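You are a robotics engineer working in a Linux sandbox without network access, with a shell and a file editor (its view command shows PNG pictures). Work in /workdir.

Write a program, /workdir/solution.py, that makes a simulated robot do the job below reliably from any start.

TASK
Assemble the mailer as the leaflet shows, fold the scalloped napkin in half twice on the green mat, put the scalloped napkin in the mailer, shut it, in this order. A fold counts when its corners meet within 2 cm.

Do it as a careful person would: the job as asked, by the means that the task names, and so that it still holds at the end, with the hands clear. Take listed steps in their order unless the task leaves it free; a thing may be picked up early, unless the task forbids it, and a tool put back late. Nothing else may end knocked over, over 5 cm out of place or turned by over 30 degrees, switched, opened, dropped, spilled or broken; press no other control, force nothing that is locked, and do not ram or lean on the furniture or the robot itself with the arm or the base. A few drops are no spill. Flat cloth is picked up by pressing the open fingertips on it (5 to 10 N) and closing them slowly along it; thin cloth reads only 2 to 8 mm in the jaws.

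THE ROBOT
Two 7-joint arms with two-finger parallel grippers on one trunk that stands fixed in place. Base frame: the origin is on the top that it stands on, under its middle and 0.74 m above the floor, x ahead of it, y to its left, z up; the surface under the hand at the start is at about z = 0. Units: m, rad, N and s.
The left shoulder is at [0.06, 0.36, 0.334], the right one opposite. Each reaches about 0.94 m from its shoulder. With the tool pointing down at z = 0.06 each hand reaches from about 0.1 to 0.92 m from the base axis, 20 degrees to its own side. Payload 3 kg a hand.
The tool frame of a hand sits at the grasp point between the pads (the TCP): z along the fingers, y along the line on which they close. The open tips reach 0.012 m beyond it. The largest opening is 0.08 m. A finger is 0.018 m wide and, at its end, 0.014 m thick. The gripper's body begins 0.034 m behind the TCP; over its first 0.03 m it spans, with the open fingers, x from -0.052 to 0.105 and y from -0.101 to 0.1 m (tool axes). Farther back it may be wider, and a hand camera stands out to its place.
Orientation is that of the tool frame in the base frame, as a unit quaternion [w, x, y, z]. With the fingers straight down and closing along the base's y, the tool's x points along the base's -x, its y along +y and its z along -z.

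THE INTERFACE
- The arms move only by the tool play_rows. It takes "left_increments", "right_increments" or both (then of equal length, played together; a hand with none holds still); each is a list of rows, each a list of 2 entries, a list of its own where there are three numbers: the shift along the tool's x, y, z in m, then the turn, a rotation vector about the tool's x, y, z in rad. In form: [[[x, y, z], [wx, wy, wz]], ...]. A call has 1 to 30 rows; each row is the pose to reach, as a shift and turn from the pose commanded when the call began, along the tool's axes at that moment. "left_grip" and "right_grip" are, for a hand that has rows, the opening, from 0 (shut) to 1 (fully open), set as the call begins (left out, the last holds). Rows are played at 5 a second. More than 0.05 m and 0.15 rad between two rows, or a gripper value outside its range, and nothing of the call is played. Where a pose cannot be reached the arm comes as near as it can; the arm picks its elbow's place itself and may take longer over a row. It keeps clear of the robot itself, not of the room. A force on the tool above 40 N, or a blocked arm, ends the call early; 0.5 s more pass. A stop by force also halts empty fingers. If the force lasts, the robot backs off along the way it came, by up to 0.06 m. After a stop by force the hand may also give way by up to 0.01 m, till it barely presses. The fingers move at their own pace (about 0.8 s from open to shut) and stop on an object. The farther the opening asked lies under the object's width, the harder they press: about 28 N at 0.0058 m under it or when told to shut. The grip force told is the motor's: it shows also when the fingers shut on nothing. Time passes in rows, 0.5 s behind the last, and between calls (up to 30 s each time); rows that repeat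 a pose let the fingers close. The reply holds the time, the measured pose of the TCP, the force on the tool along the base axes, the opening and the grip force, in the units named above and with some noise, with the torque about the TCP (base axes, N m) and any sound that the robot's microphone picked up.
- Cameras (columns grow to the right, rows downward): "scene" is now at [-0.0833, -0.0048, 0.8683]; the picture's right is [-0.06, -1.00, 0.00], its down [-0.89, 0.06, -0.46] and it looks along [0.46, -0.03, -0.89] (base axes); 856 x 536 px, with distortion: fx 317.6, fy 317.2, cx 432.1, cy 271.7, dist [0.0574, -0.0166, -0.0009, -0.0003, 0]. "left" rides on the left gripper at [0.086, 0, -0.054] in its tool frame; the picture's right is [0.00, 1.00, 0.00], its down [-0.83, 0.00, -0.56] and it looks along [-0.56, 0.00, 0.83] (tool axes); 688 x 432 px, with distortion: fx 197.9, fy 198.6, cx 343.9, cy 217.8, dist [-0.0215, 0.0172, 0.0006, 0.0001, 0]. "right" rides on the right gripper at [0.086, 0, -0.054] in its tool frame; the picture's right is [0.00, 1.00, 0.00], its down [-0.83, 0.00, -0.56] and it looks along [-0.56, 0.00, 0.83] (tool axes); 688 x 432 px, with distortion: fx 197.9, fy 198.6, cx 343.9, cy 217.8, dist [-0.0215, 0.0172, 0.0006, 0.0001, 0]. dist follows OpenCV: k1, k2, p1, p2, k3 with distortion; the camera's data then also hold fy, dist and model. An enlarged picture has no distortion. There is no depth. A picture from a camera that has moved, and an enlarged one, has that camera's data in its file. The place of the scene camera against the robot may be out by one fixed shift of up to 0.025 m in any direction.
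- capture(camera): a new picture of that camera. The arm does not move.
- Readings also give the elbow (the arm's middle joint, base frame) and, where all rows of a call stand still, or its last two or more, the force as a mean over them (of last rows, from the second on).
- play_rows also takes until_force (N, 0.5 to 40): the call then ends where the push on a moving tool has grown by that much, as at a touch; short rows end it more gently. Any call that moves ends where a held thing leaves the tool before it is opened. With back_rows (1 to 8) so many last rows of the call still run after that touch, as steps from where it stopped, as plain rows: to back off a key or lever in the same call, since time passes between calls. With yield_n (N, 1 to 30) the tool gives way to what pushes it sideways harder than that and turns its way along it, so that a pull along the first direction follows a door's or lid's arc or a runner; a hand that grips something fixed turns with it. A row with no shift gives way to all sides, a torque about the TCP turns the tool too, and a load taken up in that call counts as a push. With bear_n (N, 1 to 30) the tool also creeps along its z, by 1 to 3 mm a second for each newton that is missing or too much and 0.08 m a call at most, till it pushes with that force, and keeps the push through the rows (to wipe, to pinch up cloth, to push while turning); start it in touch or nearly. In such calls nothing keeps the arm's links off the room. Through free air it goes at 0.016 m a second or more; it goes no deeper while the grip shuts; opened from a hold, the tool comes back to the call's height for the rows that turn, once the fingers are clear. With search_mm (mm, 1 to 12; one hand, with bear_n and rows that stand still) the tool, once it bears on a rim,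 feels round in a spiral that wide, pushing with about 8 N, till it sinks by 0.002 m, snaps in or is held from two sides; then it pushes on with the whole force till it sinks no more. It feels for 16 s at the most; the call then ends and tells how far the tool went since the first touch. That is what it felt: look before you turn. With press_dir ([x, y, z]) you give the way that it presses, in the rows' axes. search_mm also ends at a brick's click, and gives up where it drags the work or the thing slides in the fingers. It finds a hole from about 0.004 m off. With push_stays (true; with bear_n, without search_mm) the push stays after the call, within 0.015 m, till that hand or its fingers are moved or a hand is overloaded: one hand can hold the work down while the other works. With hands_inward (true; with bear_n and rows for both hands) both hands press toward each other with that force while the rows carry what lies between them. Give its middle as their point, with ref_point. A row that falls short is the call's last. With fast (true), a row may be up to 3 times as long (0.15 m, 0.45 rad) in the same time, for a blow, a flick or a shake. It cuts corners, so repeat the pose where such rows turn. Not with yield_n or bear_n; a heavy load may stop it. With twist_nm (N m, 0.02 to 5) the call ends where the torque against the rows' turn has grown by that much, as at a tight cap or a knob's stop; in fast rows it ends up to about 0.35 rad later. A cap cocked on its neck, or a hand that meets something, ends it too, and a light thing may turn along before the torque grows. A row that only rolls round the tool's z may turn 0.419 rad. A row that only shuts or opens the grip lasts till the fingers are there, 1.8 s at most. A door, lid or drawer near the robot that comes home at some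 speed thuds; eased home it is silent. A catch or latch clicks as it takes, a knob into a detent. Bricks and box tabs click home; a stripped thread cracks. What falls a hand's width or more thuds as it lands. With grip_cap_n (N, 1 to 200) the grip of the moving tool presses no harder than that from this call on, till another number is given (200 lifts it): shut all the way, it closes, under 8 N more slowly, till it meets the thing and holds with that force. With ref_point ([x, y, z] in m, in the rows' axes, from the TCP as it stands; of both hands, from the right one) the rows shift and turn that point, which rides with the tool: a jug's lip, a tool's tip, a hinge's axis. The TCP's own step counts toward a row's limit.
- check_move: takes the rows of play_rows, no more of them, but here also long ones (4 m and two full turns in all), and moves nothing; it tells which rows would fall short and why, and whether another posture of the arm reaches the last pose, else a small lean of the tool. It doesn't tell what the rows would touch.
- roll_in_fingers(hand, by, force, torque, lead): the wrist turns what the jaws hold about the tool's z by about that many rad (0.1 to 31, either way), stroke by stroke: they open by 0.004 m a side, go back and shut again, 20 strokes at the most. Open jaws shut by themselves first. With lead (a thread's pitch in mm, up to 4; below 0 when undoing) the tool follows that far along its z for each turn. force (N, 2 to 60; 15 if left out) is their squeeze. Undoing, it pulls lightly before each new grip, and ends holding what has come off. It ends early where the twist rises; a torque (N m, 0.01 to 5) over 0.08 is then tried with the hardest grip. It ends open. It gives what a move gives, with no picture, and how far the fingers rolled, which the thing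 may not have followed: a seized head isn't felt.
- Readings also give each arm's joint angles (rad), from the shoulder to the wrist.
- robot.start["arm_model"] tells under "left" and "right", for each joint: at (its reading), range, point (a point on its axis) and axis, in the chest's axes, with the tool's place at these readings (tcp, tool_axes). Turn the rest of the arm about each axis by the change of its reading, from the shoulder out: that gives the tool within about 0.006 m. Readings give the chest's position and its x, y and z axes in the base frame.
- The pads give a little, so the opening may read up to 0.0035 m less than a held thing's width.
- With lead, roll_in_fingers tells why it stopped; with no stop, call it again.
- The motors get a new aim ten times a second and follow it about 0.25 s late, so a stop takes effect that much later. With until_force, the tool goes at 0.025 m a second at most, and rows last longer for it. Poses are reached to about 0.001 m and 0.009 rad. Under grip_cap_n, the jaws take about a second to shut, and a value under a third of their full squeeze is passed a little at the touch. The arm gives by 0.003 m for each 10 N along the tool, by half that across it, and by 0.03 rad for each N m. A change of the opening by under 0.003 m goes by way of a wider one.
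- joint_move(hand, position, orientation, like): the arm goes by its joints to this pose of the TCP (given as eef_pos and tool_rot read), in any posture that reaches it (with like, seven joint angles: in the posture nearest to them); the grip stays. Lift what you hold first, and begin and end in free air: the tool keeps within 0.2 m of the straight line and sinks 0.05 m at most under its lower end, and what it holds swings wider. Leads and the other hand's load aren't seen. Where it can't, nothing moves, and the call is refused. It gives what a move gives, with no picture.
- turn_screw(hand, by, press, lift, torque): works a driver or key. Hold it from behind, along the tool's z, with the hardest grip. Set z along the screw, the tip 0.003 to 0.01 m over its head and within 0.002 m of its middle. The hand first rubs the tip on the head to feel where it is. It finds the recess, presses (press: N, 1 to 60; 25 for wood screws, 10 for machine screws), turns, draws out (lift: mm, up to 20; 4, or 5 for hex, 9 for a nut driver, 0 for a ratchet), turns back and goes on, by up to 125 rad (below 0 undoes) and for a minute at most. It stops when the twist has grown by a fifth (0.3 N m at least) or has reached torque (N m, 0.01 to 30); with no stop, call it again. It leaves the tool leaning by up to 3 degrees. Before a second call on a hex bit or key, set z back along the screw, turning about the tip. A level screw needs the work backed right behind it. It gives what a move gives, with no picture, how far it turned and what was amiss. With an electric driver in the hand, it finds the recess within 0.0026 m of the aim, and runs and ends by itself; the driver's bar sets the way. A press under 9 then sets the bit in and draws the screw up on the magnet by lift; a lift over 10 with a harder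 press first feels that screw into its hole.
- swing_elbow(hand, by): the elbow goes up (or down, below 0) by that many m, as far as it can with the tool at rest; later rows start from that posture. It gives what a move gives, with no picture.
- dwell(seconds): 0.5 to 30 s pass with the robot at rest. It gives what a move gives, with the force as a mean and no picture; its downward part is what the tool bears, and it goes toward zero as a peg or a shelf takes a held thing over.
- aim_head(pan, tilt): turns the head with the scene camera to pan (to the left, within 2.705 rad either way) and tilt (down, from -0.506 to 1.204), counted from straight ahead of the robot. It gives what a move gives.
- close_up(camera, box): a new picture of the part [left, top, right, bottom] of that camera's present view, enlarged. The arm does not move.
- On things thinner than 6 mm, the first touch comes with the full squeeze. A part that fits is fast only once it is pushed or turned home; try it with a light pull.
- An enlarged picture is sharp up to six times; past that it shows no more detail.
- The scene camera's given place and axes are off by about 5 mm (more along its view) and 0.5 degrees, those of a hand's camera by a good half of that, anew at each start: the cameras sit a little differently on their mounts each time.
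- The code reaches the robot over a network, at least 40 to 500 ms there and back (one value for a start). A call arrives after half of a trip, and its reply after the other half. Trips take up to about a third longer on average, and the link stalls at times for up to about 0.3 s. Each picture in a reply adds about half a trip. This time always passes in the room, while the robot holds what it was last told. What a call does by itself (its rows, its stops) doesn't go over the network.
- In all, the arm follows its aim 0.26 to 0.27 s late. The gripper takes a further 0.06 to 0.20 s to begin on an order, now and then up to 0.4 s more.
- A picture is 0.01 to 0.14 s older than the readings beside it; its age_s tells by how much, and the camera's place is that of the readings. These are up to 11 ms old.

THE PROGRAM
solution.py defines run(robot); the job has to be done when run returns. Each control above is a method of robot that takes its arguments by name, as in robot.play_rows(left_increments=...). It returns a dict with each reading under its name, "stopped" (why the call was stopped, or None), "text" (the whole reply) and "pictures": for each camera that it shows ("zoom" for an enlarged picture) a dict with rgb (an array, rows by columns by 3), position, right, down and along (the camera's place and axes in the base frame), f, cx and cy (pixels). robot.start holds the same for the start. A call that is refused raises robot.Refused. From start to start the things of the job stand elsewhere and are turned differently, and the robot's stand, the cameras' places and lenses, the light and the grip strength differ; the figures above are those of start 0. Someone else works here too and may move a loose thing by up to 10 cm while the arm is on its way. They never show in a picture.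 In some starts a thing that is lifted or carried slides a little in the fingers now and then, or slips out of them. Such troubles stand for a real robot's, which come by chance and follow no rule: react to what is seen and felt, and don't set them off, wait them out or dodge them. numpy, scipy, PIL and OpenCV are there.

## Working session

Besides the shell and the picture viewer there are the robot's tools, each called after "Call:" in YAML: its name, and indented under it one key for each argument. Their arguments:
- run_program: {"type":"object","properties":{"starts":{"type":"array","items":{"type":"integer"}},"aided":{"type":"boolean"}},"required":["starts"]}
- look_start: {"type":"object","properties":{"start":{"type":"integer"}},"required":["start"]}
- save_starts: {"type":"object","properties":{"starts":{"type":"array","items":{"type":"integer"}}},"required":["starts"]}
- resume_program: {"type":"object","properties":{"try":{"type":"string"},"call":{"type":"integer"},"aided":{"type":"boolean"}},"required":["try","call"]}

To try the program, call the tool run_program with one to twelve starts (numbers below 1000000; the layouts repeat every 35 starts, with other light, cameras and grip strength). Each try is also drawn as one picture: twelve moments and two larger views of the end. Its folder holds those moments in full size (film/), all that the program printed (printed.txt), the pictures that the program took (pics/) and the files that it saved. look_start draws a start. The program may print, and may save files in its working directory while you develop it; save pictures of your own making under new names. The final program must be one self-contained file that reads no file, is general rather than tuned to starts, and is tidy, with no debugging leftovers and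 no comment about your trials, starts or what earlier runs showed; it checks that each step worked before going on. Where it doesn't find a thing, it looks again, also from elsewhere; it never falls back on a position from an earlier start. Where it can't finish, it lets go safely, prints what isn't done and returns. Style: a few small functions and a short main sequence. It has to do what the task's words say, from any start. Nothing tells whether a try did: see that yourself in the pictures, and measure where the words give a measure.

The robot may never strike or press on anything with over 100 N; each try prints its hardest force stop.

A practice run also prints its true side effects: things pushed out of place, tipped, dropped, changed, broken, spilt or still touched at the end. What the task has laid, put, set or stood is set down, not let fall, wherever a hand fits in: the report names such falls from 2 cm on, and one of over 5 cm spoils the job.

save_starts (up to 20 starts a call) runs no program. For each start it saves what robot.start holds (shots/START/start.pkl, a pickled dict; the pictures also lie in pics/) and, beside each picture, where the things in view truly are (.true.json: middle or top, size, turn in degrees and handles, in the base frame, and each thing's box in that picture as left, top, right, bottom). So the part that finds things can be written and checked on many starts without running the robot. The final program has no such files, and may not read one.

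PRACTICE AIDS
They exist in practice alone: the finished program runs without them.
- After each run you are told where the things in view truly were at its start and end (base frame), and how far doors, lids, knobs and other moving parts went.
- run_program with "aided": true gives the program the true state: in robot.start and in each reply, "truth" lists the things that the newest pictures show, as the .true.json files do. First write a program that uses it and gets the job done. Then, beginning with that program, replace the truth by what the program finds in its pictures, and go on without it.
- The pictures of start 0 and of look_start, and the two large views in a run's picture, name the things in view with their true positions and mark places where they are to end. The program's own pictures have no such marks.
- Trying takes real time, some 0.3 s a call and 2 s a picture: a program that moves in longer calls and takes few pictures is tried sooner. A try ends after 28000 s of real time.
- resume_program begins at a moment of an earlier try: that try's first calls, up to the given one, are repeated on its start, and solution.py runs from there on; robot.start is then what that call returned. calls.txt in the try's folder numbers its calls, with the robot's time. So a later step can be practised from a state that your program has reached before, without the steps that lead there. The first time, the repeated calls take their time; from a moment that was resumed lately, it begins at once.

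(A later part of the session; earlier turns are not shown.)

```bash
cd /workdir; cat src/plan.py src/box.py
```

```text
# ---------------------------------------------------------------- reach and clearance

BACK_WALL, SIDE_WALL = 0.38, 0.83     # from the middle of the mat
MAT = 0.158                           # half its size
CLEAR = 0.03


class Arm:
    """Kinematics of one arm, for many postures at once."""

    def __init__(self, start, hand):
        model, chest = start['arm_model'][hand], vec(*start['chest position'])
        self.side = 1 if hand == 'left' else -1
        self.zero = vec(*model['at'])
        self.low, self.high = np.transpose(model['range'])
        self.points = model['point'] + chest
        self.axes = model['axis'] / np.linalg.norm(model['axis'], axis=1, keepdims=True)
        self.tool = shift(*(model['tcp'] + chest))
        self.tool[:3, :3] = Rotation.from_matrix(np.transpose(model['tool_axes'])).as_matrix()
        self.inward = -self.side * np.sign(self.forward(np.array([[0, 0, 0, 1.5, 0, 1.5, 0]]))[2][5, 0, 1])

    def forward(self, q):
        """Tool poses, and a point and the direction of every joint axis."""
        pose, points, axes = np.tile(np.eye(4), (len(q), 1, 1)), [], []
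        for point, axis, angle in zip(self.points, self.axes, (q - self.zero).T):
            points.append(pose[:, :3] @ np.r_[point, 1])
            axes.append(pose[:, :3, :3] @ axis)
            joint = np.tile(np.eye(4), (len(q), 1, 1))
            joint[:, :3, :3] = Rotation.from_rotvec(np.outer(angle, axis)).as_matrix()
            joint[:, :3, 3] = point - joint[:, :3, :3] @ point
            pose = pose @ joint
        return pose @ self.tool, np.array(points), np.array(axes)

    def solve(self, q, goals, rounds=4, swing=None):
        """Postures near `q` that reach the goals, and by how much they miss them.

        `swing` asks for an elbow that far out of the upright plane through shoulder and wrist.
        """
        low, high = self.low + 0.02, self.high - 0.02
        for left in range(rounds, -1, -1):
            pose, points, axes = self.forward(q)
            turn = Rotation.from_matrix(goals[:, :3, :3] @ pose[:, :3, :3].transpose(0, 2, 1)).as_rotvec()
            error = np.c_[goals[:, :3, 3] - pose[:, :3, 3], 0.3 * turn]
            if not left:
                return q, np.linalg.norm(error, axis=1)
            slope = np.concatenate([np.cross(axes, pose[:, :3, 3] - points), 0.3 * axes], 2).transpose(1, 2, 0)
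            eased = (slope * np.clip(np.minimum(q - low, high - q) / 0.3, 0.02, 1)[:, None]).transpose(0, 2, 1)
            inverse = eased @ np.linalg.inv(slope @ eased + 1e-4 * np.eye(6))
            drift = 0.3 * (np.maximum(0, 0.5 - q + low) - np.maximum(0, 0.5 - high + q))
            if swing is not None:
                out = np.cross(UP, points[5] - points[0]) * self.side
                out /= np.linalg.norm(out, axis=1, keepdims=True)
                lever = (np.cross(axes[:3], points[3] - points[:3]) * out).sum(2).T
                drift[:, :3] += 10 * lever * (swing - ((points[3] - points[0]) * out).sum(1))[:, None]
            step = (inverse @ error[..., None] + (left > 2) * (np.eye(7) - inverse @ slope) @ drift[..., None])[..., 0]
            q = np.clip(q + step / np.maximum(1, abs(step).max(1, keepdims=True) / 0.3), low, high)

    def reach(self, goals, swing=0.):
        """Elbow-up postures for the goals, found afresh."""
        wrist = goals[:, :3, 3] - 0.2 * goals[:, :3, 2] - self.points[0]
        q = np.tile([0, 0.3, 0, 2.2, 0, 0.64, 0], (len(goals), 1))
        q[:, 0] = np.arctan2(wrist[:, 1], wrist[:, 0]) * np.sign(self.axes[0, 2])
        pose, _, axes = self.forward(q)
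        roll = np.radians(facing_of(goals) - facing_of(pose)) * np.sign(axes[6, :, 2])
        middle = (self.low[6] + self.high[6]) / 2
        q[:, 6] = (roll - middle + np.pi) % (2 * np.pi) - np.pi + middle
        return self.solve(np.clip(q, self.low + 0.05, self.high - 0.05), goals, 14, swing)[0]

    def balls(self, q):
        """The arm as balls (x, y, z, radius): 4 column, 4 upper arm, 13 forearm, 15 hand, 2 fingers."""
        pose, p, a = self.forward(q)
        bulge = p[5] + 0.075 * self.inward * a[5]

        def hand(x, y, z):
            return pose[:, :3] @ (x, y, z, 1)
        links = [(p[0] - 0.22 * UP, p[0], .085, 4), (p[1], p[2], .075, 4),
                 (p[3] - .055 * a[3], p[3] + .055 * a[3], .065, 2), (bulge + .4 * (p[3] - p[5]), bulge, .05, 3),
                 (p[3], p[4], .065, 6), (p[5] - .03 * a[5], p[5] + .03 * a[5], .06, 2),
                 (hand(0, 0, -.25), hand(0, 0, -.12), .052, 4), (hand(.085, 0, -.068),) * 2 + (.022, 1),
                 (hand(-.02, -.075, -.061), hand(-.02, .075, -.061), .027, 5),
                 (hand(.01, -.075, -.061), hand(.01, .075, -.061), .027, 5),
                 (hand(0, -.04, 0), hand(0, .04, 0), .012, 2)]
        return np.stack([np.c_[start + t * (end - start), np.full(len(q), radius)]
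                         for start, end, radius, count in links for t in np.linspace(0, 1, count)], 1)


def facing_of(poses):
    """Direction of the camera side of hands, as it would be if they stood upright."""
    x, z = poses[..., :3, 0], poses[..., :3, 2]
    x = x - x[..., 2:] * (z - UP) / (z[..., 2:] - 1)
    return np.degrees(np.arctan2(x[..., 1], x[..., 0]))


def as_balls(points):
    return np.concatenate([points, np.zeros(points.shape[:-1] + (1,))], -1)


def apart(a, b):
    """Least gap between two sets of balls, for each of many cases."""
    centres = a[..., :, None, :3].astype('f4') - b[..., None, :, :3].astype('f4')
    gaps = np.sqrt(np.einsum('...i,...i', centres, centres)) - a[..., :, None, 3] - b[..., None, :, 3]
    return gaps.min((-1, -2), initial=1.)


def room_gap(rig, balls):
    x, y, z, radius = np.moveaxis(balls, -1, 0)
    front, end = rig.leaflet
    leaflet = np.linalg.norm(np.maximum(0, [0.93 * (front + 0.4 * z - x), end - y, z - 0.265]), axis=0) + 0.01
    return (np.min([rig.mat[0] + BACK_WALL - x, y - rig.mat[1] + SIDE_WALL - 0.015, leaflet], 0) - radius).min(-1)


def arm_gap(rig, hand, q):
    """How much an arm in the postures `q` has to spare, and its balls."""
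    arm = rig.arms[hand]
    balls = arm.balls(q)
    pole = np.hypot(balls[:, 8:, 0] + 0.05, balls[:, 8:, 1]) - balls[:, 8:, 3] - 0.02
    return np.min([0.4 * np.minimum(q - arm.low, arm.high - q).min(1) - 0.01, apart(balls[:, 19:], balls[:, :5]),
                   room_gap(rig, balls[:, 8:]), pole.min(1)], 0), balls


def posture(rig, hand):
    return np.array([rig.now[hand + '_joint angles']])


def other(hand):
    return HANDS[hand == 'left']


def raised(arm, q, pose, heights=(0.07, 0.12, 0.18, 0.25, 0.32)):
    """Postures with the hand lifted from `pose` to each of the heights."""
    found = []
    for height in heights:
        q = arm.solve(q, (shift(z=max(0., height - pose[2, 3])) @ pose)[None], 6)[0]
        found.append(q[0])
    return found


def best_route(rig, hand, goal):
    """Postures on the way up, across and down to `goal` that keep clear of things; and the room to spare."""
    arm, start = rig.arms[hand], posture(rig, hand)
    end = arm.reach(goal[None], rig.swing[hand])
    ups, downs = raised(arm, start, rig.aim[hand]), raised(arm, end, goal)
    middles = np.array([(up + down) / 2 for up in ups for down in downs])
    poses = arm.forward(middles)[0]
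    detours = [arm.solve(middles, shift(*by) @ poses, 6, rig.swing[hand])[0]
               for by in ((0, 0, .1), (.12, 0, 0), (-.12, 0, 0), (0, .12, 0), (0, -.12, 0))]
    routes = np.array([(start[0], ups[i // len(downs)], middle, downs[i % len(downs)], end[0])
                       for some in [middles] + detours for i, middle in enumerate(some)])
    card = as_balls(card_points(rig.box, rig.folds, 0.02))
    neighbour = rig.arms[other(hand)].balls(posture(rig, other(hand)))[0]
    spare, tips = np.ones(len(routes)), []
    for leg, count in enumerate((2, 5, 5, 2)):
        for t in np.linspace(0, 1, count + 1)[:-1] + 0.5 / count:
            room, balls = arm_gap(rig, hand, (1 - t) * routes[:, leg] + t * routes[:, leg + 1])
            near = apart(balls[:, 8:] if leg in (1, 2) else balls[:, 8:-12], card) + 0.01
            low = balls[:, -12:, 2].min(1) - 0.02 if leg in (1, 2) else room
            spare = np.min([spare, room, near, low, apart(balls[:, 8:], neighbour) + 0.01], 0)
            tips.append(balls[:, -1, :3])
    effort = np.linalg.norm(np.diff(tips, axis=0), axis=2).sum(0) + 0.2 * (np.arange(len(routes)) >= len(middles))
    best = np.argmin(effort + 30 * np.maximum(0, CLEAR - spare))
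    return routes[best, [1, 3] if best < len(middles) else [1, 2, 3]], spare[best]


def travel(rig, hand, goal, grip=None):
    if isinstance(rig, Rehearsal):
        return rig.jump(hand, goal)
    postures, rig.spare = best_route(rig, hand, goal)
    poses = rig.arms[hand].forward(postures)[0]
    rise = poses[0, 2, 3] - rig.aim[hand][2, 3]
    if rise > 0.01:
        rig.go(hand, shift(z=rise) @ rig.aim[hand])
    for pose, q in zip(poses[1:], postures[1:]):
        rig.swing_to(hand, pose, q)
    rig.go(hand, goal, grip=grip)


class Rehearsal(Rig):
    """Stands in for the robot and notes the poses that a step asks for, in the mailer's frame."""

    def __init__(self, folds):
        self.box, self.folds = np.eye(4), dict(folds)
        self.aim, self.moments = {}, []

    def call(self, control, **arguments):
        pass

    def jump(self, hand, goal):
        self.aim[hand] = goal
        self.moments.append((hand, goal, True, dict(self.folds)))

    def move(self, paths, folding=(), **_):
        before = dict(self.folds)
        for hand, path in paths.items():
            for part, pose in enumerate(path, 1):
                for name in folding:
                    self.folds[name] = np.interp(part, (0, len(path)), (before.get(name, 0), folding[name]))
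                far, turn = gap(pose, [moment[1] for moment in self.moments if moment[0] == hand][-1])
                if far > 0.04 or turn > 0.3:
                    self.moments.append((hand, pose, False, dict(self.folds)))
            self.aim[hand] = path[-1]


def card_gap(rig, places, folds):
    """How far the card stays from the mat, the room and the right arm's foot, at each of `places`."""
    points = as_balls(card_points(np.eye(4), folds) @ places[:, :3, :3].transpose(0, 2, 1) + places[:, None, :3, 3])
    x, y, z = points[..., 0], points[..., 1], points[..., 2]
    mat = np.maximum(np.maximum(abs(x - rig.mat[0]), abs(y - rig.mat[1])) - MAT, z - 0.01) + CLEAR
    foot = np.maximum(x - 0.15, abs(y + 0.36) - 0.09) + 0.015
    return np.minimum(np.minimum(mat, foot).min(1), room_gap(rig, points) + 0.01)


def step_gap(rig, step, places):
    """How much there is to spare when `step` is done with the mailer at each of `places`."""
    trial = Rehearsal(rig.folds)
    step(trial)
    spare, q, balls = card_gap(rig, places, rig.folds), {}, {}
    for hand, pose, afresh, folds in trial.moments:
        arm, goals = rig.arms[hand], places @ pose
        q[hand], miss = arm.solve(arm.reach(goals, rig.swing[hand]) if afresh else q[hand], goals, 5)
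        room, balls[hand] = arm_gap(rig, hand, q[hand])
        room = np.where(miss > 0.004, -miss, room)
        links = np.concatenate([some[:, 8:21] for some in balls.values()], 1)
        links[..., :3] = (links[..., :3] - places[:, None, :3, 3]) @ places[:, :3, :3]
        spare = np.min([spare, room, apart(links, as_balls(card_points(np.eye(4), folds, 0.1))) + 0.02], 0)
        if len(balls) == 2:
            spare = np.minimum(spare, apart(balls['left'][:, 8:], balls['right']) + 0.015)
    return spare


def slide_gap(rig, handling, path):
    """How much there is to spare while the mailer is taken through the places `path`."""
    places = np.array([between(a, b, t) for a, b in zip([rig.box] + path, path) for t in np.linspace(0, 1, 8)])
    trial = Rehearsal(rig.folds)
    handling(trial)
    spare = card_gap(rig, places, rig.folds)
    spare = [np.maximum(spare, spare - min(spare[0] - 0.025, 0)).min() + 0.005]
    for hand, held in trial.aim.items():
        arm = rig.arms[hand]
        q = arm.reach((rig.box @ held)[None], rig.swing[hand])
        for place in places:
            q, miss = arm.solve(q, (place @ held)[None], 6)
            room, balls = arm_gap(rig, hand, q)
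            spare += [-miss[0] if miss[0] > 0.004 else room[0] + 0.01,
                      apart(balls[0, 8:21], as_balls(card_points(place, rig.folds, 0.1))) + 0.03]
    return min(spare)


def best_place(rig, ways, handlings):
    """Which of the `ways` of doing a step has most room, and where the mailer should stand for it.

    Returns the way, the one of `handlings` that takes the mailer there (None if it may stay) and its path.
    """
    here = [step_gap(rig, way, rig.box[None])[0] for way in ways]
    rig.spare = max(here),
    if max(here) < CLEAR:
        places = np.array([flat(x, rig.mat[1] - y, yaw) for x in np.arange(0.28, 0.56, 0.03)
                           for y in np.arange(0.29, 0.58, 0.03) for yaw in range(130, 351, 10)])
        places = places[card_gap(rig, places, rig.folds) > 0.015]
        held = np.array([step_gap(rig, handling, places) for handling in handlings]) + 0.01
        places, held = places[held.max(0) > 0.015], held[:, held.max(0) > 0.015]
        spare = np.minimum([step_gap(rig, way, places) for way in ways], CLEAR + 0.015)
        worth = spare - [np.dot(gap(rig.box, place), (0.02, 0.004)) for place in places]
        for i in np.argsort(-worth.max(0))[:25]:
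            if spare[:, i].max() < max(here) + 0.006:
                continue
            middle = between(rig.box, places[i], 0.5)
            for path in [[]] + [[shift(x, y) @ middle] for x, y in ((0, -.06), (.06, -.06), (-.06, -.06), (0, -.12))]:
                for handling in np.array(handlings)[held[:, i] > 0.015]:
                    if slide_gap(rig, handling, path + [places[i]]) > 0.022:
                        rig.spare += spare[:, i].max(),
                        return ways[spare[:, i].argmax()], handling, path + [places[i]]
    return ways[np.argmax(here)], None, []


# ---------------------------------------------------------------- assembling the mailer

def sweep(start, end, step=6):
    return np.linspace(start, end, int(abs(end - start) / step) + 2)


def hold_down(rig, hand, touching, newtons=14, opening=0.08):
    travel(rig, hand, shift(z=0.015) @ touching, opening)
    rig.press(hand, touching, newtons)


def hold_side(rig, hand, side, lean=0):
    """Press on a flat side wall; a hand that leans out has its camera outside."""
    touching = tool((0.185, -0.005, CARD), 0 if lean else 180, lean, 0, (HALF, 0, 0))
    hold_down(rig, hand, rig.box @ mirror(touching, side))


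def let_up(rig, hand, height=0.06):
    rig.go(hand, shift(z=0.008) @ rig.aim[hand], speed=0.03)
    rig.go(hand, shift(z=height) @ rig.aim[hand])


def take_front_wall(rig, hand='left', side=-1, x=0.075, lean=10):
    """Grip the front wall upright, near its end on `side`."""
    def at(y, z):
        return rig.box @ mirror(tool((x, -WALL_Y + y, z), 0, lean, 0), side)
    low = 0.003 + 0.001 * lean
    travel(rig, hand, at(-0.01, 0.06), grip=0.08)
    rig.go(hand, at(-0.01, low), speed=0.08)
    rig.go(hand, at(0, low), grip=0.06, speed=0.02)
    rig.go(hand, at(0, low), grip=0.03, rest=1)
    rig.set_grip(hand, 0, rest=4)


def release(rig, hand, opening=0.08, back=0.05):
    rig.set_grip(hand, opening)
    rig.go(hand, rig.aim[hand] @ shift(z=-back), speed=0.1)


def slide_box(rig, hand, target):
    held = np.linalg.inv(rig.box) @ rig.aim[hand]
    rig.go(hand, *[between(rig.box, target, t) @ held for t in np.linspace(0, 1, 9)[1:]], speed=0.08, rate=0.5, rest=1)
    rig.box = target


def edge_pose(first, second, lean=0., overlap=0.):
    """Open fingers at a flap's edge (frame: y into the flap); each is given as (advance, height)."""
    (y1, z1), (y2, z2) = first, second
    span = 0.08 + THICK
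    return (shift(0, (y1 + y2) / 2, (z1 + z2) / 2 + 0.07 * abs(z1 - z2))
            @ spin(UP, np.degrees((y1 - y2) / span))
            @ spin((0, -1, 0), np.degrees((z1 - z2) / span))
            @ tool((0, 0, 0), -90, lean, -90, (-HALF, 0, -overlap)))


def walk_edge_up(rig, hand, edge, load=0.0035, high=0.015):
    """Get the edge of a flat flap onto the faces of the fingers; returns the edge frame as felt.

    One finger lifts the edge by friction, the other stays on the table and takes it over.
    """
    start = shift(z=-0.0002) @ edge @ edge_pose((-0.004, 0), (-0.008, 0))
    travel(rig, hand, shift(z=0.02) @ start, grip=0.08)
    rig.go(hand, start, speed=0.025, rest=1)
    inward = edge[:3, 1]
    rig.go(hand, start, rest=8, bear_n=4, press_dir=(start[:3, :3].T @ inward).tolist())
    edge = edge @ shift(y=(rig.aim[hand] - start)[:3, 3] @ inward - 0.004)
    for steps in ([((load - 0.0005, 0), (-0.004, 0))],
                  [((load, high), (-0.004, 0))],
                  [((load, high), (0, 0)), ((load, high), (load, 0)), ((load - 0.002, high), (load + 0.0007, 0)),
                   ((-0.002, high), (load + 0.0007, 0))],
                  [((-0.002, 0), (load + 0.0007, 0)), ((load, 0), (load, 0))]):
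        rig.go(hand, *[edge @ edge_pose(*step) for step in steps], speed=0.01, rate=0.2, rest=2)
    rig.go(hand, *[edge @ edge_pose((load, high), (load, high), lean, (high - 2 * HALF * sin(lean)) / cos(lean))
                   for lean in (8, 16, 24, 32)], rest=2)
    return edge


def raise_front_wall(rig):
    hold_down(rig, 'right', rig.box @ tool((0, 0.04, CARD + 0.0533 * sin(5.5)), 180, 5.5, 90), 18)
    edge = walk_edge_up(rig, 'left', rig.box @ flat(0, -WALL_Y - WALL, 0))
    arc = [(WALL * (1 - cos(t)) + 0.0035, 0.012 + WALL * sin(t)) for t in (10, 18, 26, 35, 50, 70, 90)]
    rig.go('left', *[edge @ edge_pose(p, p, 35, 0.007) for p in arc], speed=0.02, rate=0.3, rest=2)
    rig.go('left', shift(*-0.045 * edge[:3, 1]) @ rig.aim['left'], speed=0.04)
    rig.folds['front'] = 48
    let_up(rig, 'right')


def lid_arc(box, start, end):
    """Poses of a hand behind the lid that take it from one slope to another."""
    poses = []
    for slope in sweep(start, end):
        r = LID_REACH - np.interp(slope, (15, 30, 60, 112, 135, 155), (0.004, 0.01, 0.02, 0.03, 0.11, 0.14))
        lean = np.interp(slope, (15, 45, 100, 130, 155), (5, 12, 20, 20, 15))
        poses.append(box @ tool((0, WALL_Y + r * cos(slope), r * sin(slope)), 90, lean, 90, (-HALF, 0, 0)))
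    return poses


def raise_back_wall(rig, x=0.07, lean=12, angle=58):
    """Break the back crease by swinging the base up round it."""
    def swung(start, end):
        return [rig.box @ shift(0, 2 * WALL_Y - 0.171 * cos(t) - 0.002 * (1 - sin(t)), 0.171 * sin(t)) @ held
                for t in sweep(start, end)]
    hold_down(rig, 'right', rig.box @ tool((x, 0.11, CARD), 90, lean, 90, (HALF, 0, 0)), 15, 0)
    take_front_wall(rig)
    held = np.linalg.inv(rig.box) @ rig.aim['left']
    rig.go('left', *swung(0, angle), speed=0.08, rest=1)
    rig.call('dwell', seconds=3)
    rig.go('left', *swung(angle, 34), speed=0.1)
    rig.go('right', shift(z=0.008) @ rig.aim['right'], speed=0.03)
    rig.go('right', rig.box @ shift(0.03, 0.03, 0.12) @ np.linalg.inv(rig.box) @ rig.aim['right'])
    rig.go('left', *swung(34, 0), speed=0.1, rest=1, folding={'back': 26})
    release(rig, 'left')


def crease_back_wall(rig, hand, side, lean, angle=145):
    hold_side(rig, other(hand), side, lean)
    start = rig.folds['back'] - 11
    travel(rig, hand, lid_arc(rig.box, start, start)[0], grip=0.05)
    rig.go(hand, *lid_arc(rig.box, start, angle), speed=0.12, rest=1, folding={'back': angle})
    rig.call('dwell', seconds=4)
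    rig.go(hand, *lid_arc(rig.box, angle, 65), speed=0.12, rest=1, folding={'back': 78})
    let_up(rig, other(hand))


def crease_front_wall(rig, hand, side, lean, angle=138):
    def pusher(y, z):
        return rig.box @ tool((-0.03 * side, y, z), -90, 10, -90, (-HALF, 0, 0))

    def on_wall(t, r):
        return pusher(-WALL_Y - r * cos(t) - 0.0015 * sin(t), 0.0015 + r * sin(t) - 0.0015 * cos(t))
    hold_side(rig, other(hand), side, lean)
    travel(rig, hand, pusher(-0.14, 0.02), grip=0)
    rig.go(hand, *[on_wall(t, 0.046 - t * 0.00008) for t in sweep(36, angle)], speed=0.03, rest=2)
    rig.call('dwell', seconds=4)
    rig.go(hand, *[on_wall(t, 0.04) for t in sweep(angle, 60, 15)], pusher(-0.13, 0.04), speed=0.05)
    rig.folds['front'] = 80
    let_up(rig, other(hand))


def fold_ear(rig, hand, side, end, angle=135):
    """Fold an ear of the front (`end` -1) or back (1) wall far enough that it stays square."""
    def pusher(t, clear=0.):
        way, normal = vec(cos(t), -end * sin(t), 0), vec(sin(t), end * cos(t), 0)
        facing = -min(max(0.7 * t, 0), 70) if end > 0 else 0
        pose = tool((0, 0, 0), facing, 12 if end > 0 else 0, facing)
        corners = [pose[:3, :3] @ (x, y * (THICK + 0.2 * z), -z) for x in (-HALF, HALF) for y in (-1, 1)
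                   for z in (0, 0.018)]
        stand_off = CARD / 2 + clear - min(corner @ normal for corner in corners)
        at = vec(0.095, end * (WALL_Y + 0.004), 0.022) + 0.058 * way + stand_off * normal
        return rig.box @ mirror(shift(*at) @ pose, side)
    travel(rig, hand, pusher(-5, 0.012), grip=0)
    rig.go(hand, *[pusher(t) for t in sweep(0, angle, 10)], speed=0.05, rest=1)
    rig.call('dwell', seconds=4)
    rig.go(hand, *[pusher(t) for t in sweep(angle, 70, 10)], speed=0.07)
    rig.go(hand, shift(z=0.06) @ rig.aim[hand])
    rig.folds['back ear' if end > 0 else 'front ear', side] = 85


def fold_ears(rig, hand, side, lean):
    hold_side(rig, other(hand), -side, lean)
    fold_ear(rig, hand, side, -1)
    fold_ear(rig, hand, side, 1)
    let_up(rig, other(hand))


def close_side(rig, hand, side, facing):
    """Stand a side wall up, roll its inner wall over the ears and pinch the tabs home."""
    def pusher(x, z, lean, finger, up=0.):
        """The point `finger` across from the hand's middle and `up` from the finger ends is at (x, z)."""
        pose = tool((x, -0.04, z), facing, lean, 0, (0, -finger * np.sign(facing) * -1, -up))
        return rig.box @ mirror(pose, side)

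    def at_edge(t, up, lean):
        return pusher(0.098 + 0.1 * cos(t), 0.0015 + 0.1 * sin(t), lean, -THICK - 0.2 * up, up)
    holder = other(hand)
    take_front_wall(rig, holder, -side, 0.065, 15)
    held = rig.aim[holder]
    travel(rig, hand, rig.box @ shift(0.02 * side) @ np.linalg.inv(rig.box) @ at_edge(20, 0.025, 20), grip=0)
    rig.go(holder, shift(z=0.045) @ held, speed=0.06)
    rig.go(hand, at_edge(20, 0.025, 20), speed=0.02)
    rig.go(holder, shift(z=-0.005) @ held, speed=0.03)
    rig.go(hand, *[at_edge(t, np.interp(t, (20, 60), (0.025, 0.012)), 20) for t in sweep(20, 90)], speed=0.04)
    rig.go(hand, *[pusher(0.098 - 0.04 * sin(t), 0.05 + 0.04 * cos(t), 12, -THICK) for t in sweep(0, 90, 10)], speed=0.03)
    rig.go(hand, pusher(0.085, 0.02, 0, 0), speed=0.03)
    rig.folds.update({(name, side): 90 for name in ('outer', 'top', 'inner')})
```

```bash
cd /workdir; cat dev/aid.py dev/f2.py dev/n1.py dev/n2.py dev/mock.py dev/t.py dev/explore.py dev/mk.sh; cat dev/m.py
```

```text
# ---------------------------------------------------------------- dev aids
np.set_printoptions(precision=4,suppress=True,linewidth=200)
SHORT={'front wall':'F','back wall':'B','left front ear':'lfe','right front ear':'rfe','left back ear':'lbe','right back ear':'rbe','left outer wall':'lo','left wall top':'lt','left inner wall':'li','right outer wall':'ro','right wall top':'rt','right inner wall':'ri','lid':'lid','left lid wing':'lw','right lid wing':'rw','tuck flap':'tk'}
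class Dev(Rig):
    verbose=True; spare=None; box=None
    def __init__(s,robot):
        s.T={}; s.n=0; s.shown={}; s.note(robot.start); Rig.__init__(s,robot); s.cams=dict(robot.start.get('pictures') or {})
    def note(s,r):
        for t in r.get('truth') or []: s.T[t['name']]=t
    def call(s,name,**k):
        s.n+=1; r=Rig.call(s,name,**k); s.note(r)
        s.cams.update(r.get('pictures') or {})
        if 'left_elbow' in r and not globals().get('MOCK'):
            import json
            open('joints.jsonl','a').write(json.dumps({k:v for k,v in r.items() if k.startswith(('left_','right_','clock'))})+'\n')
        extra=[l for l in r.get('text','').split('\n') if l and not l.startswith(('clock','left_','right_','chest','head','stops so far','picture','left joints','right joints'))]
        if name=='joint_move': print('#%d %.0fs jm %s dq %.2f'%(s.n,s.now['clock'],k['hand'][0],abs(posture(s,k['hand'])[0]-k['like']).max()),' | '.join(extra)[:200])
        if name in('play_rows','dwell') and (s.verbose or extra):
            import sys
            f=sys._getframe(1)
            while f.f_code.co_name in('play','move','go','set_grip','press','call'): f=f.f_back
            s.show('%s:%d'%(f.f_code.co_name[:9],f.f_lineno-f.f_code.co_firstlineno),[h for h in HANDS if np.linalg.norm(s.force(h))>1.5 or h+'_grip' in k])
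            if extra: print('     !!',' | '.join(extra)[:260])
        return r
    def angle(s,k): return s.T.get('mailer '+{v:k for k,v in SHORT.items()}[k],{'now':0})['now']
    def show(s,tag='',hands=()):
        out=''; m=s.T.get('mailer')
        if m:
            cur={'M':(*np.round(np.array(m['centre'])*1000).astype(int).tolist(),int(m['yaw']),m.get('tilt'))}
            cur.update({v:int(round(s.T['mailer '+k]['now'])) for k,v in SHORT.items() if 'mailer '+k in s.T})
            for k,v in cur.items():
                if (s.shown.get(k)!=v if k=='M' else abs(s.shown.get(k,0)-v)>1): out+=' %s=%s'%(k,str(v).replace(' ','')); s.shown[k]=v
        print('#%d %.0fs %s%s'%(s.n,s.now['clock'],tag,out),*['%s%s w%.0f'%(h[0].upper(),str(np.round(s.force(h)).astype(int).tolist()).replace(' ',''),1000*s.width(h)) for h in hands])
    def free(s,*hands,z=0.03):
        s.move({h:[shift(z=z)@s.aim[h]] for h in hands},rest=2,speed=0.08)
        for h in hands: s.aim[h]=s.pose(h)
    def snap(s,c='scene'): return s.call('capture',camera=c)['pictures'][c]
    def zoom(s,p,size=0.5,c='scene'):
        cam=s.cams.get(c) or s.snap(c)
        P=vec(*p)-cam['position']; z=P@cam['along']; u=(cam['cx']+cam['f']*(P@cam['right'])/z,cam['cy']+cam['f']*(P@cam['down'])/z); w=size/2*cam['f']/z
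        H,W=cam['rgb'].shape[:2]
        return s.call('close_up',camera=c,box=[int(x) for x in (max(0,u[0]-w),max(0,u[1]-w*.7),min(W,u[0]+w),min(H,u[1]+w*.7))])['pictures']['zoom']
    def setup(s,box=None,folds=None):
        s.arms={h:Arm(s.robot.start if 'arm_model' in s.robot.start else START0,h) for h in HANDS}
        s.mat=vec(*s.T['green mat']['top'][:2]); l=s.T.get('mailer leaflet',{'centre':[s.mat[0]+.265,s.mat[1]-.02]})['centre']; s.leaflet=(l[0]-.097,l[1]-.215)
        s.folds=dict(folds or {}); s.box=box
        if box is None or not globals().get('MOCK'): s.truth()
    def truth(s,look=False):
        if globals().get('MOCK') and s.box is not None: return
        if look: s.snap()
        m=s.T['mailer']; s.box=flat(m['centre'][0],m['centre'][1],m['yaw'])
    def park(s,*hands):
        for h in hands or HANDS:
            P=parked(s,h)
            if gap(P,s.aim[h])[0]>.005: travel(s,h,P)
    def do(s,step,*variants):
        ways=[functools.partial(lambda v,r:step(r,*v),v) for v in variants]
        hs=[functools.partial(take_front_wall,hand=h,side=sd) for h,sd in(('left',-1),('left',1),('right',1),('right',-1))]
        way,h,path=best_place(s,ways,hs); print('==',step.__name__,way.args[0],'spare',np.array(s.spare),h and h.keywords,[(np.round(t[:2,3],2).tolist(),round(heading(t[:,0])%360)) for t in path])
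        if h is not None:
            hand=h.keywords['hand']; s.park(other(hand)); h(s)
            for t in path: slide_box(s,hand,t)
            release(s,hand); s.truth()
        s.park(); way(s); s.truth()
def parked(rig,hand):
    return tool((0.33,rig.mat[1]+0.05,0.2),150) if hand=='left' else tool((0.42,max(rig.mat[1]-0.6,-0.45),0.34),190)
import functools
_travel=travel
def travel(rig,hand,goal,grip=None):
    _travel(rig,hand,goal,grip)
    if not isinstance(rig,Rehearsal) and rig.spare<0.015: print('     route spare %s %.3f'%(hand,rig.spare),goal[:3,3])
START0={'arm_model': {'left': {'at': [0.21607, -0.05044, 0.10263, 2.11569, 0.00576, 1.076, 0.31625], 'range': [[-2.86234, 2.86234], [-1.72788, 1.72788], [-2.86234, 2.86234], [0.10472, 3.03687], [-2.86234, 2.86234], [-0.57596, 3.12414], [-3.64774, 2.07694]], 'point': [[0.06, 0.36, 0.0], [0.06, 0.36, 0.0], [0.0445, 0.3634, 0.3156], [0.1227, 0.3376, 0.3198], [0.481, 0.22, 0.2101], [0.481, 0.22, 0.2101], [0.5647, 0.1927, 0.1031]], 'axis': [[0.0, 0.0, -1.0], [0.2143, 0.9768, 0.0], [0.0492, -0.0108, -0.9987], [0.3132, 0.9497, 0.0052], [-0.8366, 0.2733, 0.4748], [0.3106, 0.9506, 0.0001], [-0.0001, -0.0001, 1.0]], 'slides': [False, False, False, False, False, False, False], 'tcp': [0.5647, 0.1927, 0.0031], 'tool_axes': [[-1.0, -0.0004, -0.0001], [-0.0004, 1.0, 0.0001], [0.0001, 0.0001, -1.0]]}, 'right': {'at': [0.08412, -0.47927, 0.14434, 2.53457, 0.07522, 1.08333, 0.17663], 'range': [[-2.86234, 2.86234], [-1.72788, 1.72788], [-2.86234, 2.86234], [0.10472, 3.03687], [-2.86234, 2.86234], [-0.57596, 3.12414], [-3.64774, 2.07694]], 'point': [[0.06, -0.36, 0.0], [0.06, -0.36, 0.0], [-0.0852, -0.3722, 0.2804], [-0.014, -0.3543, 0.3181], [0.3568, -0.2817, 0.2109], [0.3568, -0.2817, 0.2109], [0.4434, -0.2662, 0.1039]], 'axis':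 [[0.0, 0.0, 1.0], [-0.084, 0.9965, 0.0], [-0.4594, -0.0387, 0.8874], [-0.2103, 0.9754, -0.0663], [0.8697, 0.1556, -0.4685], [-0.1761, 0.9844, 0.0], [-0.0001, 0.0, -1.0]], 'slides': [False, False, False, False, False, False, False], 'tcp': [0.4434, -0.2662, 0.0039], 'tool_axes': [[-1.0, -0.0004, 0.0001], [-0.0004, 1.0, 0.0], [-0.0001, 0.0, -1.0]]}}, 'chest position': [0.0, -0.0001, 0.334]}
def run(robot):
    r=Dev(robot); r.setup(flat(.378,-.187,219),{'front':48})
    r.do(raise_back_wall,(0.07,12),(0.07,22))
    r.do(crease_back_wall,('right',-1,15),('right',-1,25),('right',1,15),('right',-1,1))
    r.do(crease_front_wall,('right',-1,0),('left',1,0))
    r.do(fold_ears,('right',1,0),('left',1,0),('left',1,1))
    r.do(fold_ears,('left',-1,0),('left',-1,1))
    r.park(); r.zoom(r.box[:3,3]+UP*0.05,0.6)
def pinch(rig, poses, opening=0.04, newtons=7):
    rig.move({h:[shift(z=0.001)@p] for h,p in poses.items()},speed=0.05,grip={h:opening for h in poses})
    rig.move({h:[rig.aim[h]] for h in poses},rest=6,bear_n=newtons)
    rig.move({h:[rig.aim[h]] for h in poses},rest=9,bear_n=newtons,grip={h:0 for h in poses})
def nap(r,tag):
    r.snap(); t=r.T['scalloped napkin']; print(tag,np.round((np.array(t['own_corners'])-[*r.mat,0])*1000).astype(int).tolist(),t.get('lies_open'),t['top_z']); return np.array(t['own_corners'])
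def run(robot):
    import time
    r=Dev(robot); r.setup(); print('mat',r.mat,time.time()%10000)
    C=np.array(r.T['scalloped napkin']['own_corners']); m=C.mean(0)
    get=lambda sx,sy:C[np.argmax((C-m)@[sx,sy,0])]
    A={};B={}
    for h,s in(('left',1),('right',-1)):
        A[h]=get(1,s)+[-.015,-.012*s,0]; B[h]=get(-1,s)+[.015,-.012*s,0]; A[h][2]=B[h][2]=.004
    for h in HANDS: travel(r,h,tool(A[h]+[0,0,.02],180),.04)
    pinch(r,{h:tool(A[h],180) for h in HANDS})
    lean={'left':np.interp(np.linalg.norm(B['left'][:2]-[.06,.36]),(.2,.33),(36,0)),'right':0}
    P={h:[tool(A[h]+(B[h]-A[h])*(1-cos(t))/2+UP*(.065*sin(t)+.006),180,lean[h]*min(t/130,1),0) for t in range(0,181,15)] for h in HANDS}
    r.move({h:p[:6] for h,p in P.items()},speed=.08); r.zoom(m,.45)
    r.move({h:p[6:] for h,p in P.items()},speed=.08,rest=1); print([(r.pose(h)-r.aim[h])[:3,3] for h in HANDS])
    r.move({h:[r.aim[h]] for h in HANDS},grip={h:.03 for h in HANDS},rest=3)
    r.move({h:[shift(.05,0,.08)@r.aim[h]] for h in HANDS},speed=.1)
    travel(r,'left',tool((.35,r.mat[1]+.3,.2),150))
    travel(r,'right',tool((.4,r.mat[1]-.3,.2),180))
    C=nap(r,'fold1'); r.zoom(m,.45); print(time.time()%10000)
def pinch(rig, poses, opening, newtons=6):
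    rig.move({h:[shift(z=0.003)@p] for h,p in poses.items()},speed=0.05,grip={h:opening for h in poses})
    rig.move({h:[shift(z=-0.002)@p] for h,p in poses.items()},speed=0.01,rest=2)
    rig.move({h:[shift(z=-0.0004*np.clip(newtons-rig.force(h)[2],-6,6))@rig.aim[h]] for h in poses},rest=1)
    rig.move({h:[rig.aim[h]] for h in poses},rest=6,grip={h:0 for h in poses})
def nap(r,tag):
    r.snap(); t=r.T['scalloped napkin']; print(tag,np.round((np.array(t['own_corners'])-[*r.mat,0])*1000).astype(int).tolist(),t.get('lies_open'),t['top_z']); return np.array(t['own_corners'])
def run(robot):
    r=Dev(robot); r.setup(); r.swing['left']=.15
    key=int(round(heading(r.box[:,0])%360))
    two,w,c={133:(0,.035,.005),161:(1,.035,.005),200:(1,.024,.002),233:(1,.05,.008)}[key]; print('variant',two,w,c)
    C=np.array(r.T['scalloped napkin']['own_corners']); m=C.mean(0)
    get=lambda sx,sy:C[np.argmax((C-m)@[sx,sy,0])]
    A={};B={}
    for h,t in((('left',.88),('right',.12)) if two else (('right',.5),)):
        A[h]=get(-1,1)*(1-t)+get(1,1)*t+[0,-c,0]; B[h]=get(-1,-1)*(1-t)+get(1,-1)*t+[0,w/2+.003,0]; A[h][2]=B[h][2]=.004
    if not two: travel(r,'left',tool((.35,r.mat[1]+.4,.2),150))
    for h in A: travel(r,h,tool(A[h]+[0,0,.02],180),w)
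    pinch(r,{h:tool(A[h],180) for h in A},w)
    P={h:[tool(A[h]+(B[h]-A[h])*u+UP*z,180,l,-90) for u,z,l in((0,.01,0),(.06,.04,0),(.25,.075,5),(.5,.085,15),(.75,.06,22),(.92,.025,22),(1,.01,22))] for h in A}
    r.move({h:p[:3] for h,p in P.items()},speed=.08); r.call('close_up',camera='right',box=[224,150,464,330])
    r.move({h:p[3:] for h,p in P.items()},speed=.08,rest=1)
    r.move({h:[r.aim[h]] for h in A},grip={h:.03 for h in A},rest=2)
    r.move({h:[shift(0,-.02,.02)@r.aim[h],shift(0,-.15,.12)@r.aim[h]] for h in A},speed=.15)
    if two: r.go('left',tool((.4,r.mat[1]+.25,.15),180))
    r.go('right',tool((.35,r.mat[1]-.35,.2),180))
    C=nap(r,'fold1'); r.zoom(m,.45)
"""Offline robot: follows rows by IK, reports reach and clearances. No contact physics."""
import pickle,json,sys,numpy as np
from scipy.spatial.transform import Rotation as Ro
def rot(a,t):
    K=np.array([[0,-a[2],a[1]],[a[2],0,-a[0]],[-a[1],a[0],0]]); return np.eye(3)+np.sin(t)*K+(1-np.cos(t))*K@K
class Arm:
    pull=0.003
    def __init__(s,m,chest):
        s.at=np.array(m['at']); s.rng=np.array(m['range']); s.pt=np.array(m['point'])+chest; s.ax=np.array(m['axis']); s.ax/=np.linalg.norm(s.ax,axis=1)[:,None]
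        s.T0=np.eye(4); s.T0[:3,3]=np.array(m['tcp'])+chest; s.T0[:3,:3]=Ro.from_matrix(np.array(m['tool_axes']).T).as_matrix(); s.q=s.at.copy(); s.inw=-np.sign(s.pt[0][1])*np.sign(s.fk(np.array([0,0,0,1.5,0,1.5,0.]))[2][5][1])
    def fk(s,q):
        R=np.eye(3); t=np.zeros(3); P=[]; A=[]
        for i in range(7):
            P.append(R@s.pt[i]+t); A.append(R@s.ax[i]); r=rot(s.ax[i],q[i]-s.at[i]); t=t+R@(s.pt[i]-r@s.pt[i]); R=R@r
        T=np.eye(4); T[:3,:3]=R@s.T0[:3,:3]; T[:3,3]=R@s.T0[:3,3]+t
        return T,np.array(P),np.array(A)
    def ik(s,G,n=12):
        q=s.q.copy(); lo,hi=s.rng[:,0]+.02,s.rng[:,1]-.02
        for i in range(n):
            T,P,A=s.fk(q); e=np.r_[G[:3,3]-T[:3,3],0.3*Ro.from_matrix(G[:3,:3]@T[:3,:3].T).as_rotvec()]
            if i>1 and np.linalg.norm(e)<2e-4: break
            J=np.vstack([np.cross(A,T[:3,3]-P).T,0.3*A.T])
            m=np.minimum(q-lo,hi-q); W=np.clip(m/0.3,0.02,1)
            Ji=(J*W).T@np.linalg.inv((J*W)@J.T+1e-4*np.eye(6))
            g=(np.maximum(0,0.5-(q-lo))-np.maximum(0,0.5-(hi-q)))*0.3; g[2]-=s.pull*q[2]
            q=np.clip(q+np.clip(Ji@e+(np.eye(7)-Ji@J)@g*(i<3),-.3,.3),lo,hi)
        s.q=q; T,P,A=s.fk(q)
        return np.linalg.norm(G[:3,3]-T[:3,3])+0.2*Ro.from_matrix(G[:3,:3]@T[:3,:3].T).magnitude()
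    def balls(s):
        T,P,A=s.fk(s.q); z=T[:3,2]; p=T[:3,3]; B=[]
        def seg(a,b,r,n): B.extend([[*(a+(b-a)*t),r] for t in np.linspace(0,1,n)])
        seg(P[0]-[0,0,.22],P[0],.085,4); seg(P[1],P[2],.075,4); seg(P[3]-.055*A[3],P[3]+.055*A[3],.065,2); o=.075*s.inw*A[5]; seg(P[5]+o+.15*(P[3]-P[5])/.39,P[5]+o,.05,3); seg(P[3],P[4],.065,6); seg(P[5]-.03*A[5],P[5]+.03*A[5],.06,2); seg(p-.25*z,p-.12*z,.052,4)
        n=len(B)
        for y in(-.075,-.04,0,.04,.075):
            for x in(-.025,.01): B.append([*(T@[x,y,-.061,1])[:3],.027])
        B.append([*(T@[.085,0,-.068,1])[:3],.022])
        return np.array(B),n
NAMES=['base']*4+['upper']*4+['elbow']*2+['bulge']*3+['fore']*6+['j6']*2+['wrist']*4+['body']*10+['cam']
class Mock:
    class Refused(Exception): pass
    def __init__(s,start,mat=None):
        st=pickle.load(open(f'/workdir/shots/{start}/start.pkl','rb'))
        s.T={t['name']:t for t in json.load(open(f'/workdir/shots/{start}/pics/000_scene.true.json'))['things']}
        s.mat=np.array(s.T['green mat']['top']); s.leaf=np.array(s.T['mailer leaflet']['centre'])
        s.arm={h:Arm(st['arm_model'][h],np.array([0,0,.334])) for h in('left','right')}
        s.cmd={h:a.T0.copy() for h,a in s.arm.items()}; s.w={h:.08 for h in s.arm}; s.t=0; s.worst={}; s.pair={}; s.calls=0
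        s.start=dict(st,**s.reply()); s.start['pictures']=st['pictures']; s.start['truth']=list(s.T.values()); s.extra=None
    def reply(s):
        r={'clock':s.t,'stopped':None,'text':'','pictures':{}}
        for h,T in s.cmd.items():
            q=Ro.from_matrix(T[:3,:3]).as_quat()
            r.update({h+'_eef_pos':T[:3,3].tolist(),h+'_tool_rot':[q[3],*q[:3]],h+'_ft_force':[0,0,0],h+'_torque':[0,0,0],h+'_gripper_width':s.w[h],h+'_joint angles':s.arm[h].q.tolist()})
        return r
    def where(s):
        f=sys._getframe(2)
        while f.f_code.co_name in('play','move','go','set_grip','press','call','play_rows','free','swing_to'): f=f.f_back
        return '%s:%d'%(f.f_code.co_name,f.f_lineno-f.f_code.co_firstlineno)
    def log(s,w,kind,v):
        if v<s.worst.get((w,kind),9): s.worst[w,kind]=v
    def play_rows(s,**k):
        w=s.where(); base={h:s.cmd[h].copy() for h in s.arm}; n=max(len(k.get(h+'_increments',[])) for h in s.arm); s.calls+=1
        assert 1<=n<=30
        for i in range(n):
            for h in s.arm:
                rows=k.get(h+'_increments')
                if not rows: continue
                assert len(rows)==n
                D=np.eye(4); D[:3,3]=rows[i][0]; D[:3,:3]=Ro.from_rotvec(rows[i][1]).as_matrix(); G=base[h]@D
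                d=np.linalg.inv(s.cmd[h])@G; assert np.linalg.norm(d[:3,3])<=.0501 and Ro.from_matrix(d[:3,:3]).magnitude()<=.1501,(w,d)
                s.cmd[h]=G; a=s.arm[h]; s.log(w,h[0]+' reach',-a.ik(G))
                m=np.minimum(a.q-a.rng[:,0],a.rng[:,1]-a.q); s.log(w,h[0]+' joint%d'%(m.argmin()+1),m.min())
            s.check(w,[h for h in s.arm if k.get(h+'_increments')])
        for h in s.arm:
            if h+'_grip' in k: s.w[h]=max(k[h+'_grip']*.08,.002)
        s.t+=n*.2+.9; return s.reply()
    def check(s,w,hands):
        B={h:a.balls() for h,a in s.arm.items()}
        for h,(b,nb) in B.items():
            if h not in hands: continue
            c=b[8:]
            s.log(w,h[0]+' backwall',(s.mat[0]+.38-c[:,0]-c[:,3]).min()); s.log(w,h[0]+' rightwall',(b[:,1]-b[:,3]-s.mat[1]+.83).min()); s.log(w,h[0]+' table',(c[:,2]-c[:,3]).min()+.02)
            dx=np.maximum(0,(s.leaf[0]-.097+.4*c[:,2]-c[:,0])*.93); dy=np.maximum(0,abs(c[:,1]-s.leaf[1])-.215); dz=np.maximum(0,c[:,2]-.265)
            s.log(w,h[0]+' leaflet',(np.sqrt(dx*dx+dy*dy+dz*dz)-c[:,3]).min())
            s.log(w,h[0]+' pole',(np.hypot(c[:,0]+.05,c[:,1])-c[:,3]-.03).min())
            c=b[19:]; o=b[:5]; s.log(w,h[0]+' self',(np.linalg.norm(c[:,None,:3]-o[None,:,:3],axis=2)-c[:,None,3]-o[None,:,3]).min())
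            if s.extra is not None: s.extra(s,w,h,b[8:])
        a,b=B['left'][0],B['right'][0]; D=np.linalg.norm(a[:,None,:3]-b[None,:,:3],axis=2)-a[:,None,3]-b[None,:,3]; i,j=np.unravel_index(D.argmin(),D.shape)
        if D.min()<s.worst.get((w,'arms'),9): s.pair[w]=NAMES[i]+'/'+NAMES[j]
        s.log(w,'arms',D.min())
    def joint_move(s,hand,position,orientation,like):
        a=s.arm[hand]; q0=a.q.copy(); w=s.where(); s.calls+=1
        for t in np.linspace(0,1,15): a.q=q0+t*(np.array(like)-q0); s.check(w,[hand])
        T=np.eye(4); T[:3,3]=position; T[:3,:3]=Ro.from_quat(np.roll(orientation,-1)).as_matrix(); s.cmd[hand]=T; a.ik(T); s.t+=1+abs(a.q-q0).max()/.7; return s.reply()
    def dwell(s,seconds): s.t+=seconds+.4; return s.reply()
    def aim_head(s,**k): return s.reply()
    def capture(s,camera): s.t+=.6; return dict(s.reply(),pictures={camera:s.start['pictures'][camera]})
    def close_up(s,camera,box): s.t+=.6; return dict(s.reply(),pictures={'zoom':s.start['pictures'][camera]})
    def problems(s):
        lim=lambda k:-.002 if 'reach' in k else .05 if 'joint' in k else .02
        return [(w,k+(' '+s.pair[w] if k=='arms' else ''),round(v,3)) for (w,k),v in s.worst.items() if v<lim(k)]
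"""t.py start... : run solution.py on the mock"""
import sys,io,contextlib; sys.path[:0]=['/workdir','/workdir/dev']
import solution,mock
for st in sys.argv[1:]:
    r=mock.Mock(int(st)); solution.MOCK=r
    o=io.StringIO()
    try:
        with contextlib.redirect_stdout(o): solution.run(r)
    finally: print(*[l for l in o.getvalue().split('\n') if l and l[0]!='#'],sep='\n')
    print(st,r.mat[:2],'%.0fs %d calls'%(r.t,r.calls),*['%s %s %s;'%p for p in r.problems()])
import os,sys,itertools,functools,time; sys.path[:0]=['/workdir','/workdir/dev']
from solution import *
class R: pass
def rig_for(mat):
    r=R(); r.arms={h:Arm(START0,h) for h in HANDS}; r.mat=vec(*mat); r.leaflet=(mat[0]+.168,mat[1]-.22); r.swing={"left":float(os.environ.get("SL",0)),"right":float(os.environ.get("SR",0))}; return r
def table(step,variants,folds,mats=((.32,.03),(.32,.28),(.37,.28),(.37,.13))):
    for mat in mats:
        r=rig_for(mat); r.folds=folds
        places=np.array([flat(x,mat[1]-y,yaw) for x in np.arange(.28,.56,.045) for y in np.arange(.3,.62,.05) for yaw in range(0,360,20)])
        places=places[card_gap(r,places,folds)>.01]
        out=[]
        for v in variants:
            sp=step_gap(r,lambda rig:step(rig,*v),places); i=sp.argmax()
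            yaws=sorted({int(round(heading(p[:,0])))%360 for p in places[sp>.03]})
            out.append((sp[i],'%s %.0f (%.2f,%.2f,%d) %s'%(v,1000*sp[i],places[i][0,3],places[i][1,3]-mat[1],round(heading(places[i][:,0]))%360,yaws)))
        print(mat); [print('   ',o[1]) for o in sorted(out,reverse=True)[:3]]
if __name__=='__main__':
    P=itertools.product
    F={'front':80,'back':80}; E=dict(F); E.update({(e,s):85 for e in('front ear','back ear') for s in(1,-1)})
    for name in sys.argv[1:]:
        print('==',name)
        if name=='back': table(crease_back_wall,list(P(('right',),(1,-1),(0,1,15,25))),{'front':48,'back':50})
        if name=='back32': table(crease_back_wall,list(P(('right',),(-1,1),(0,1,15,25))),{'front':48,'back':32})
        if name=='B': table(raise_back_wall,[()],{'front':48})
        if name=='F': table(raise_front_wall,[()],{})
        if name=='front': table(crease_front_wall,list(P(HANDS,(1,-1),(0,1,15))),{'front':48,'back':80})
        if name=='lears': table(fold_ears,list(P(HANDS,(-1,),(0,1,15))),F)
        if name=='rears': table(fold_ears,list(P(HANDS,(1,),(0,1,15))),F)
        if name=='lside': table(close_side,list(P(HANDS,(-1,),(90,-90))),E)
        if name=='rside': table(close_side,list(P(HANDS,(1,),(90,-90))),E)
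def why(step,v,folds,mat,x,y,yaw):
    rig=rig_for(mat); rig.folds=folds; places=flat(x,mat[1]+y,yaw)[None]
    trial=Rehearsal(folds); step(trial,*v); q={}; balls={}; W={'card':card_gap(rig,places,folds)[0]}
    def log(k,val,i):
        if val<W.get(k,(9,))[0] if k!='card' else 0: W[k]=(val,i)
    for i,(hand,pose,afresh,f) in enumerate(trial.moments):
        arm,goals=rig.arms[hand],places@pose; h=hand[0]
        q[hand],miss=arm.solve(arm.reach(goals,rig.swing[hand]) if afresh else q[hand],goals,5); b=balls[hand]=arm.balls(q[hand])
        if miss[0]>.004: log(h+'miss',-miss[0],i)
        m=np.minimum(q[hand]-arm.low,arm.high-q[hand])[0]; log(h+'j%d'%(m.argmin()+1),.4*m.min()-.01,i)
        log(h+'self',apart(b[:,19:],b[:,:5])[0],i); log(h+'room',room_gap(rig,b[:,8:])[0],i)
        [log(k[0]+'lid',apart(c[:,8:21],as_balls(card_points(places[0],f,.1)))[0]+.02,i) for k,c in balls.items()]
        if len(balls)==2: log('arms',apart(balls['left'][:,8:],balls['right'])[0]+.015,i)
    print(mat,v,(x,y,yaw),'card %.0f'%(1000*W.pop('card')),*['%s %.0f@%d'%(k,1000*w[0],w[1]) for k,w in sorted(W.items(),key=lambda kw:kw[1][0]) if w[0]<.05],'of',len(trial.moments))
#!/bin/bash
# usage: mk.sh file...  -> solution.py = core + steps + aid + files
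cd /workdir; cat src/core.py src/card.py src/plan.py src/box.py dev/aid.py "$@" > solution.py
import sys,glob,re,os
from PIL import Image,ImageDraw
# m.py [run-number] cols width pattern... -> /tmp/a.png
a=sys.argv[1:]
runs=sorted(glob.glob('/workdir/runs/*'),key=lambda d:int(os.path.basename(d).split('_')[0]))
d=runs[-1]
if a[0].startswith('r'):
    d=[r for r in runs if int(os.path.basename(r).split('_')[0])==int(a[0][1:])][0]; a=a[1:]
cols,w=int(a[0]),int(a[1]); fs=[]
for p in a[2:]:
    fs+=sorted(glob.glob(f'{d}/{p}' if '/' in p or p.endswith('.png') else f'{d}/pics/*{p}*.png'))
ims=[Image.open(f).convert('RGB') for f in fs]
ims=[i.resize((w,int(i.height*w/i.width)),Image.LANCZOS) for i in ims]
h=max(i.height for i in ims); W=Image.new('RGB',(cols*w,h*((len(ims)+cols-1)//cols)))
for k,(i,f) in enumerate(zip(ims,fs)):
    i=i.point(lambda v:255*(v/255)**0.75); ImageDraw.Draw(i).text((3,3),os.path.basename(f),fill=(255,255,0)); W.paste(i,((k%cols)*w,(k//cols)*h))
W.save('/tmp/a.png'); print(d,len(fs))
```

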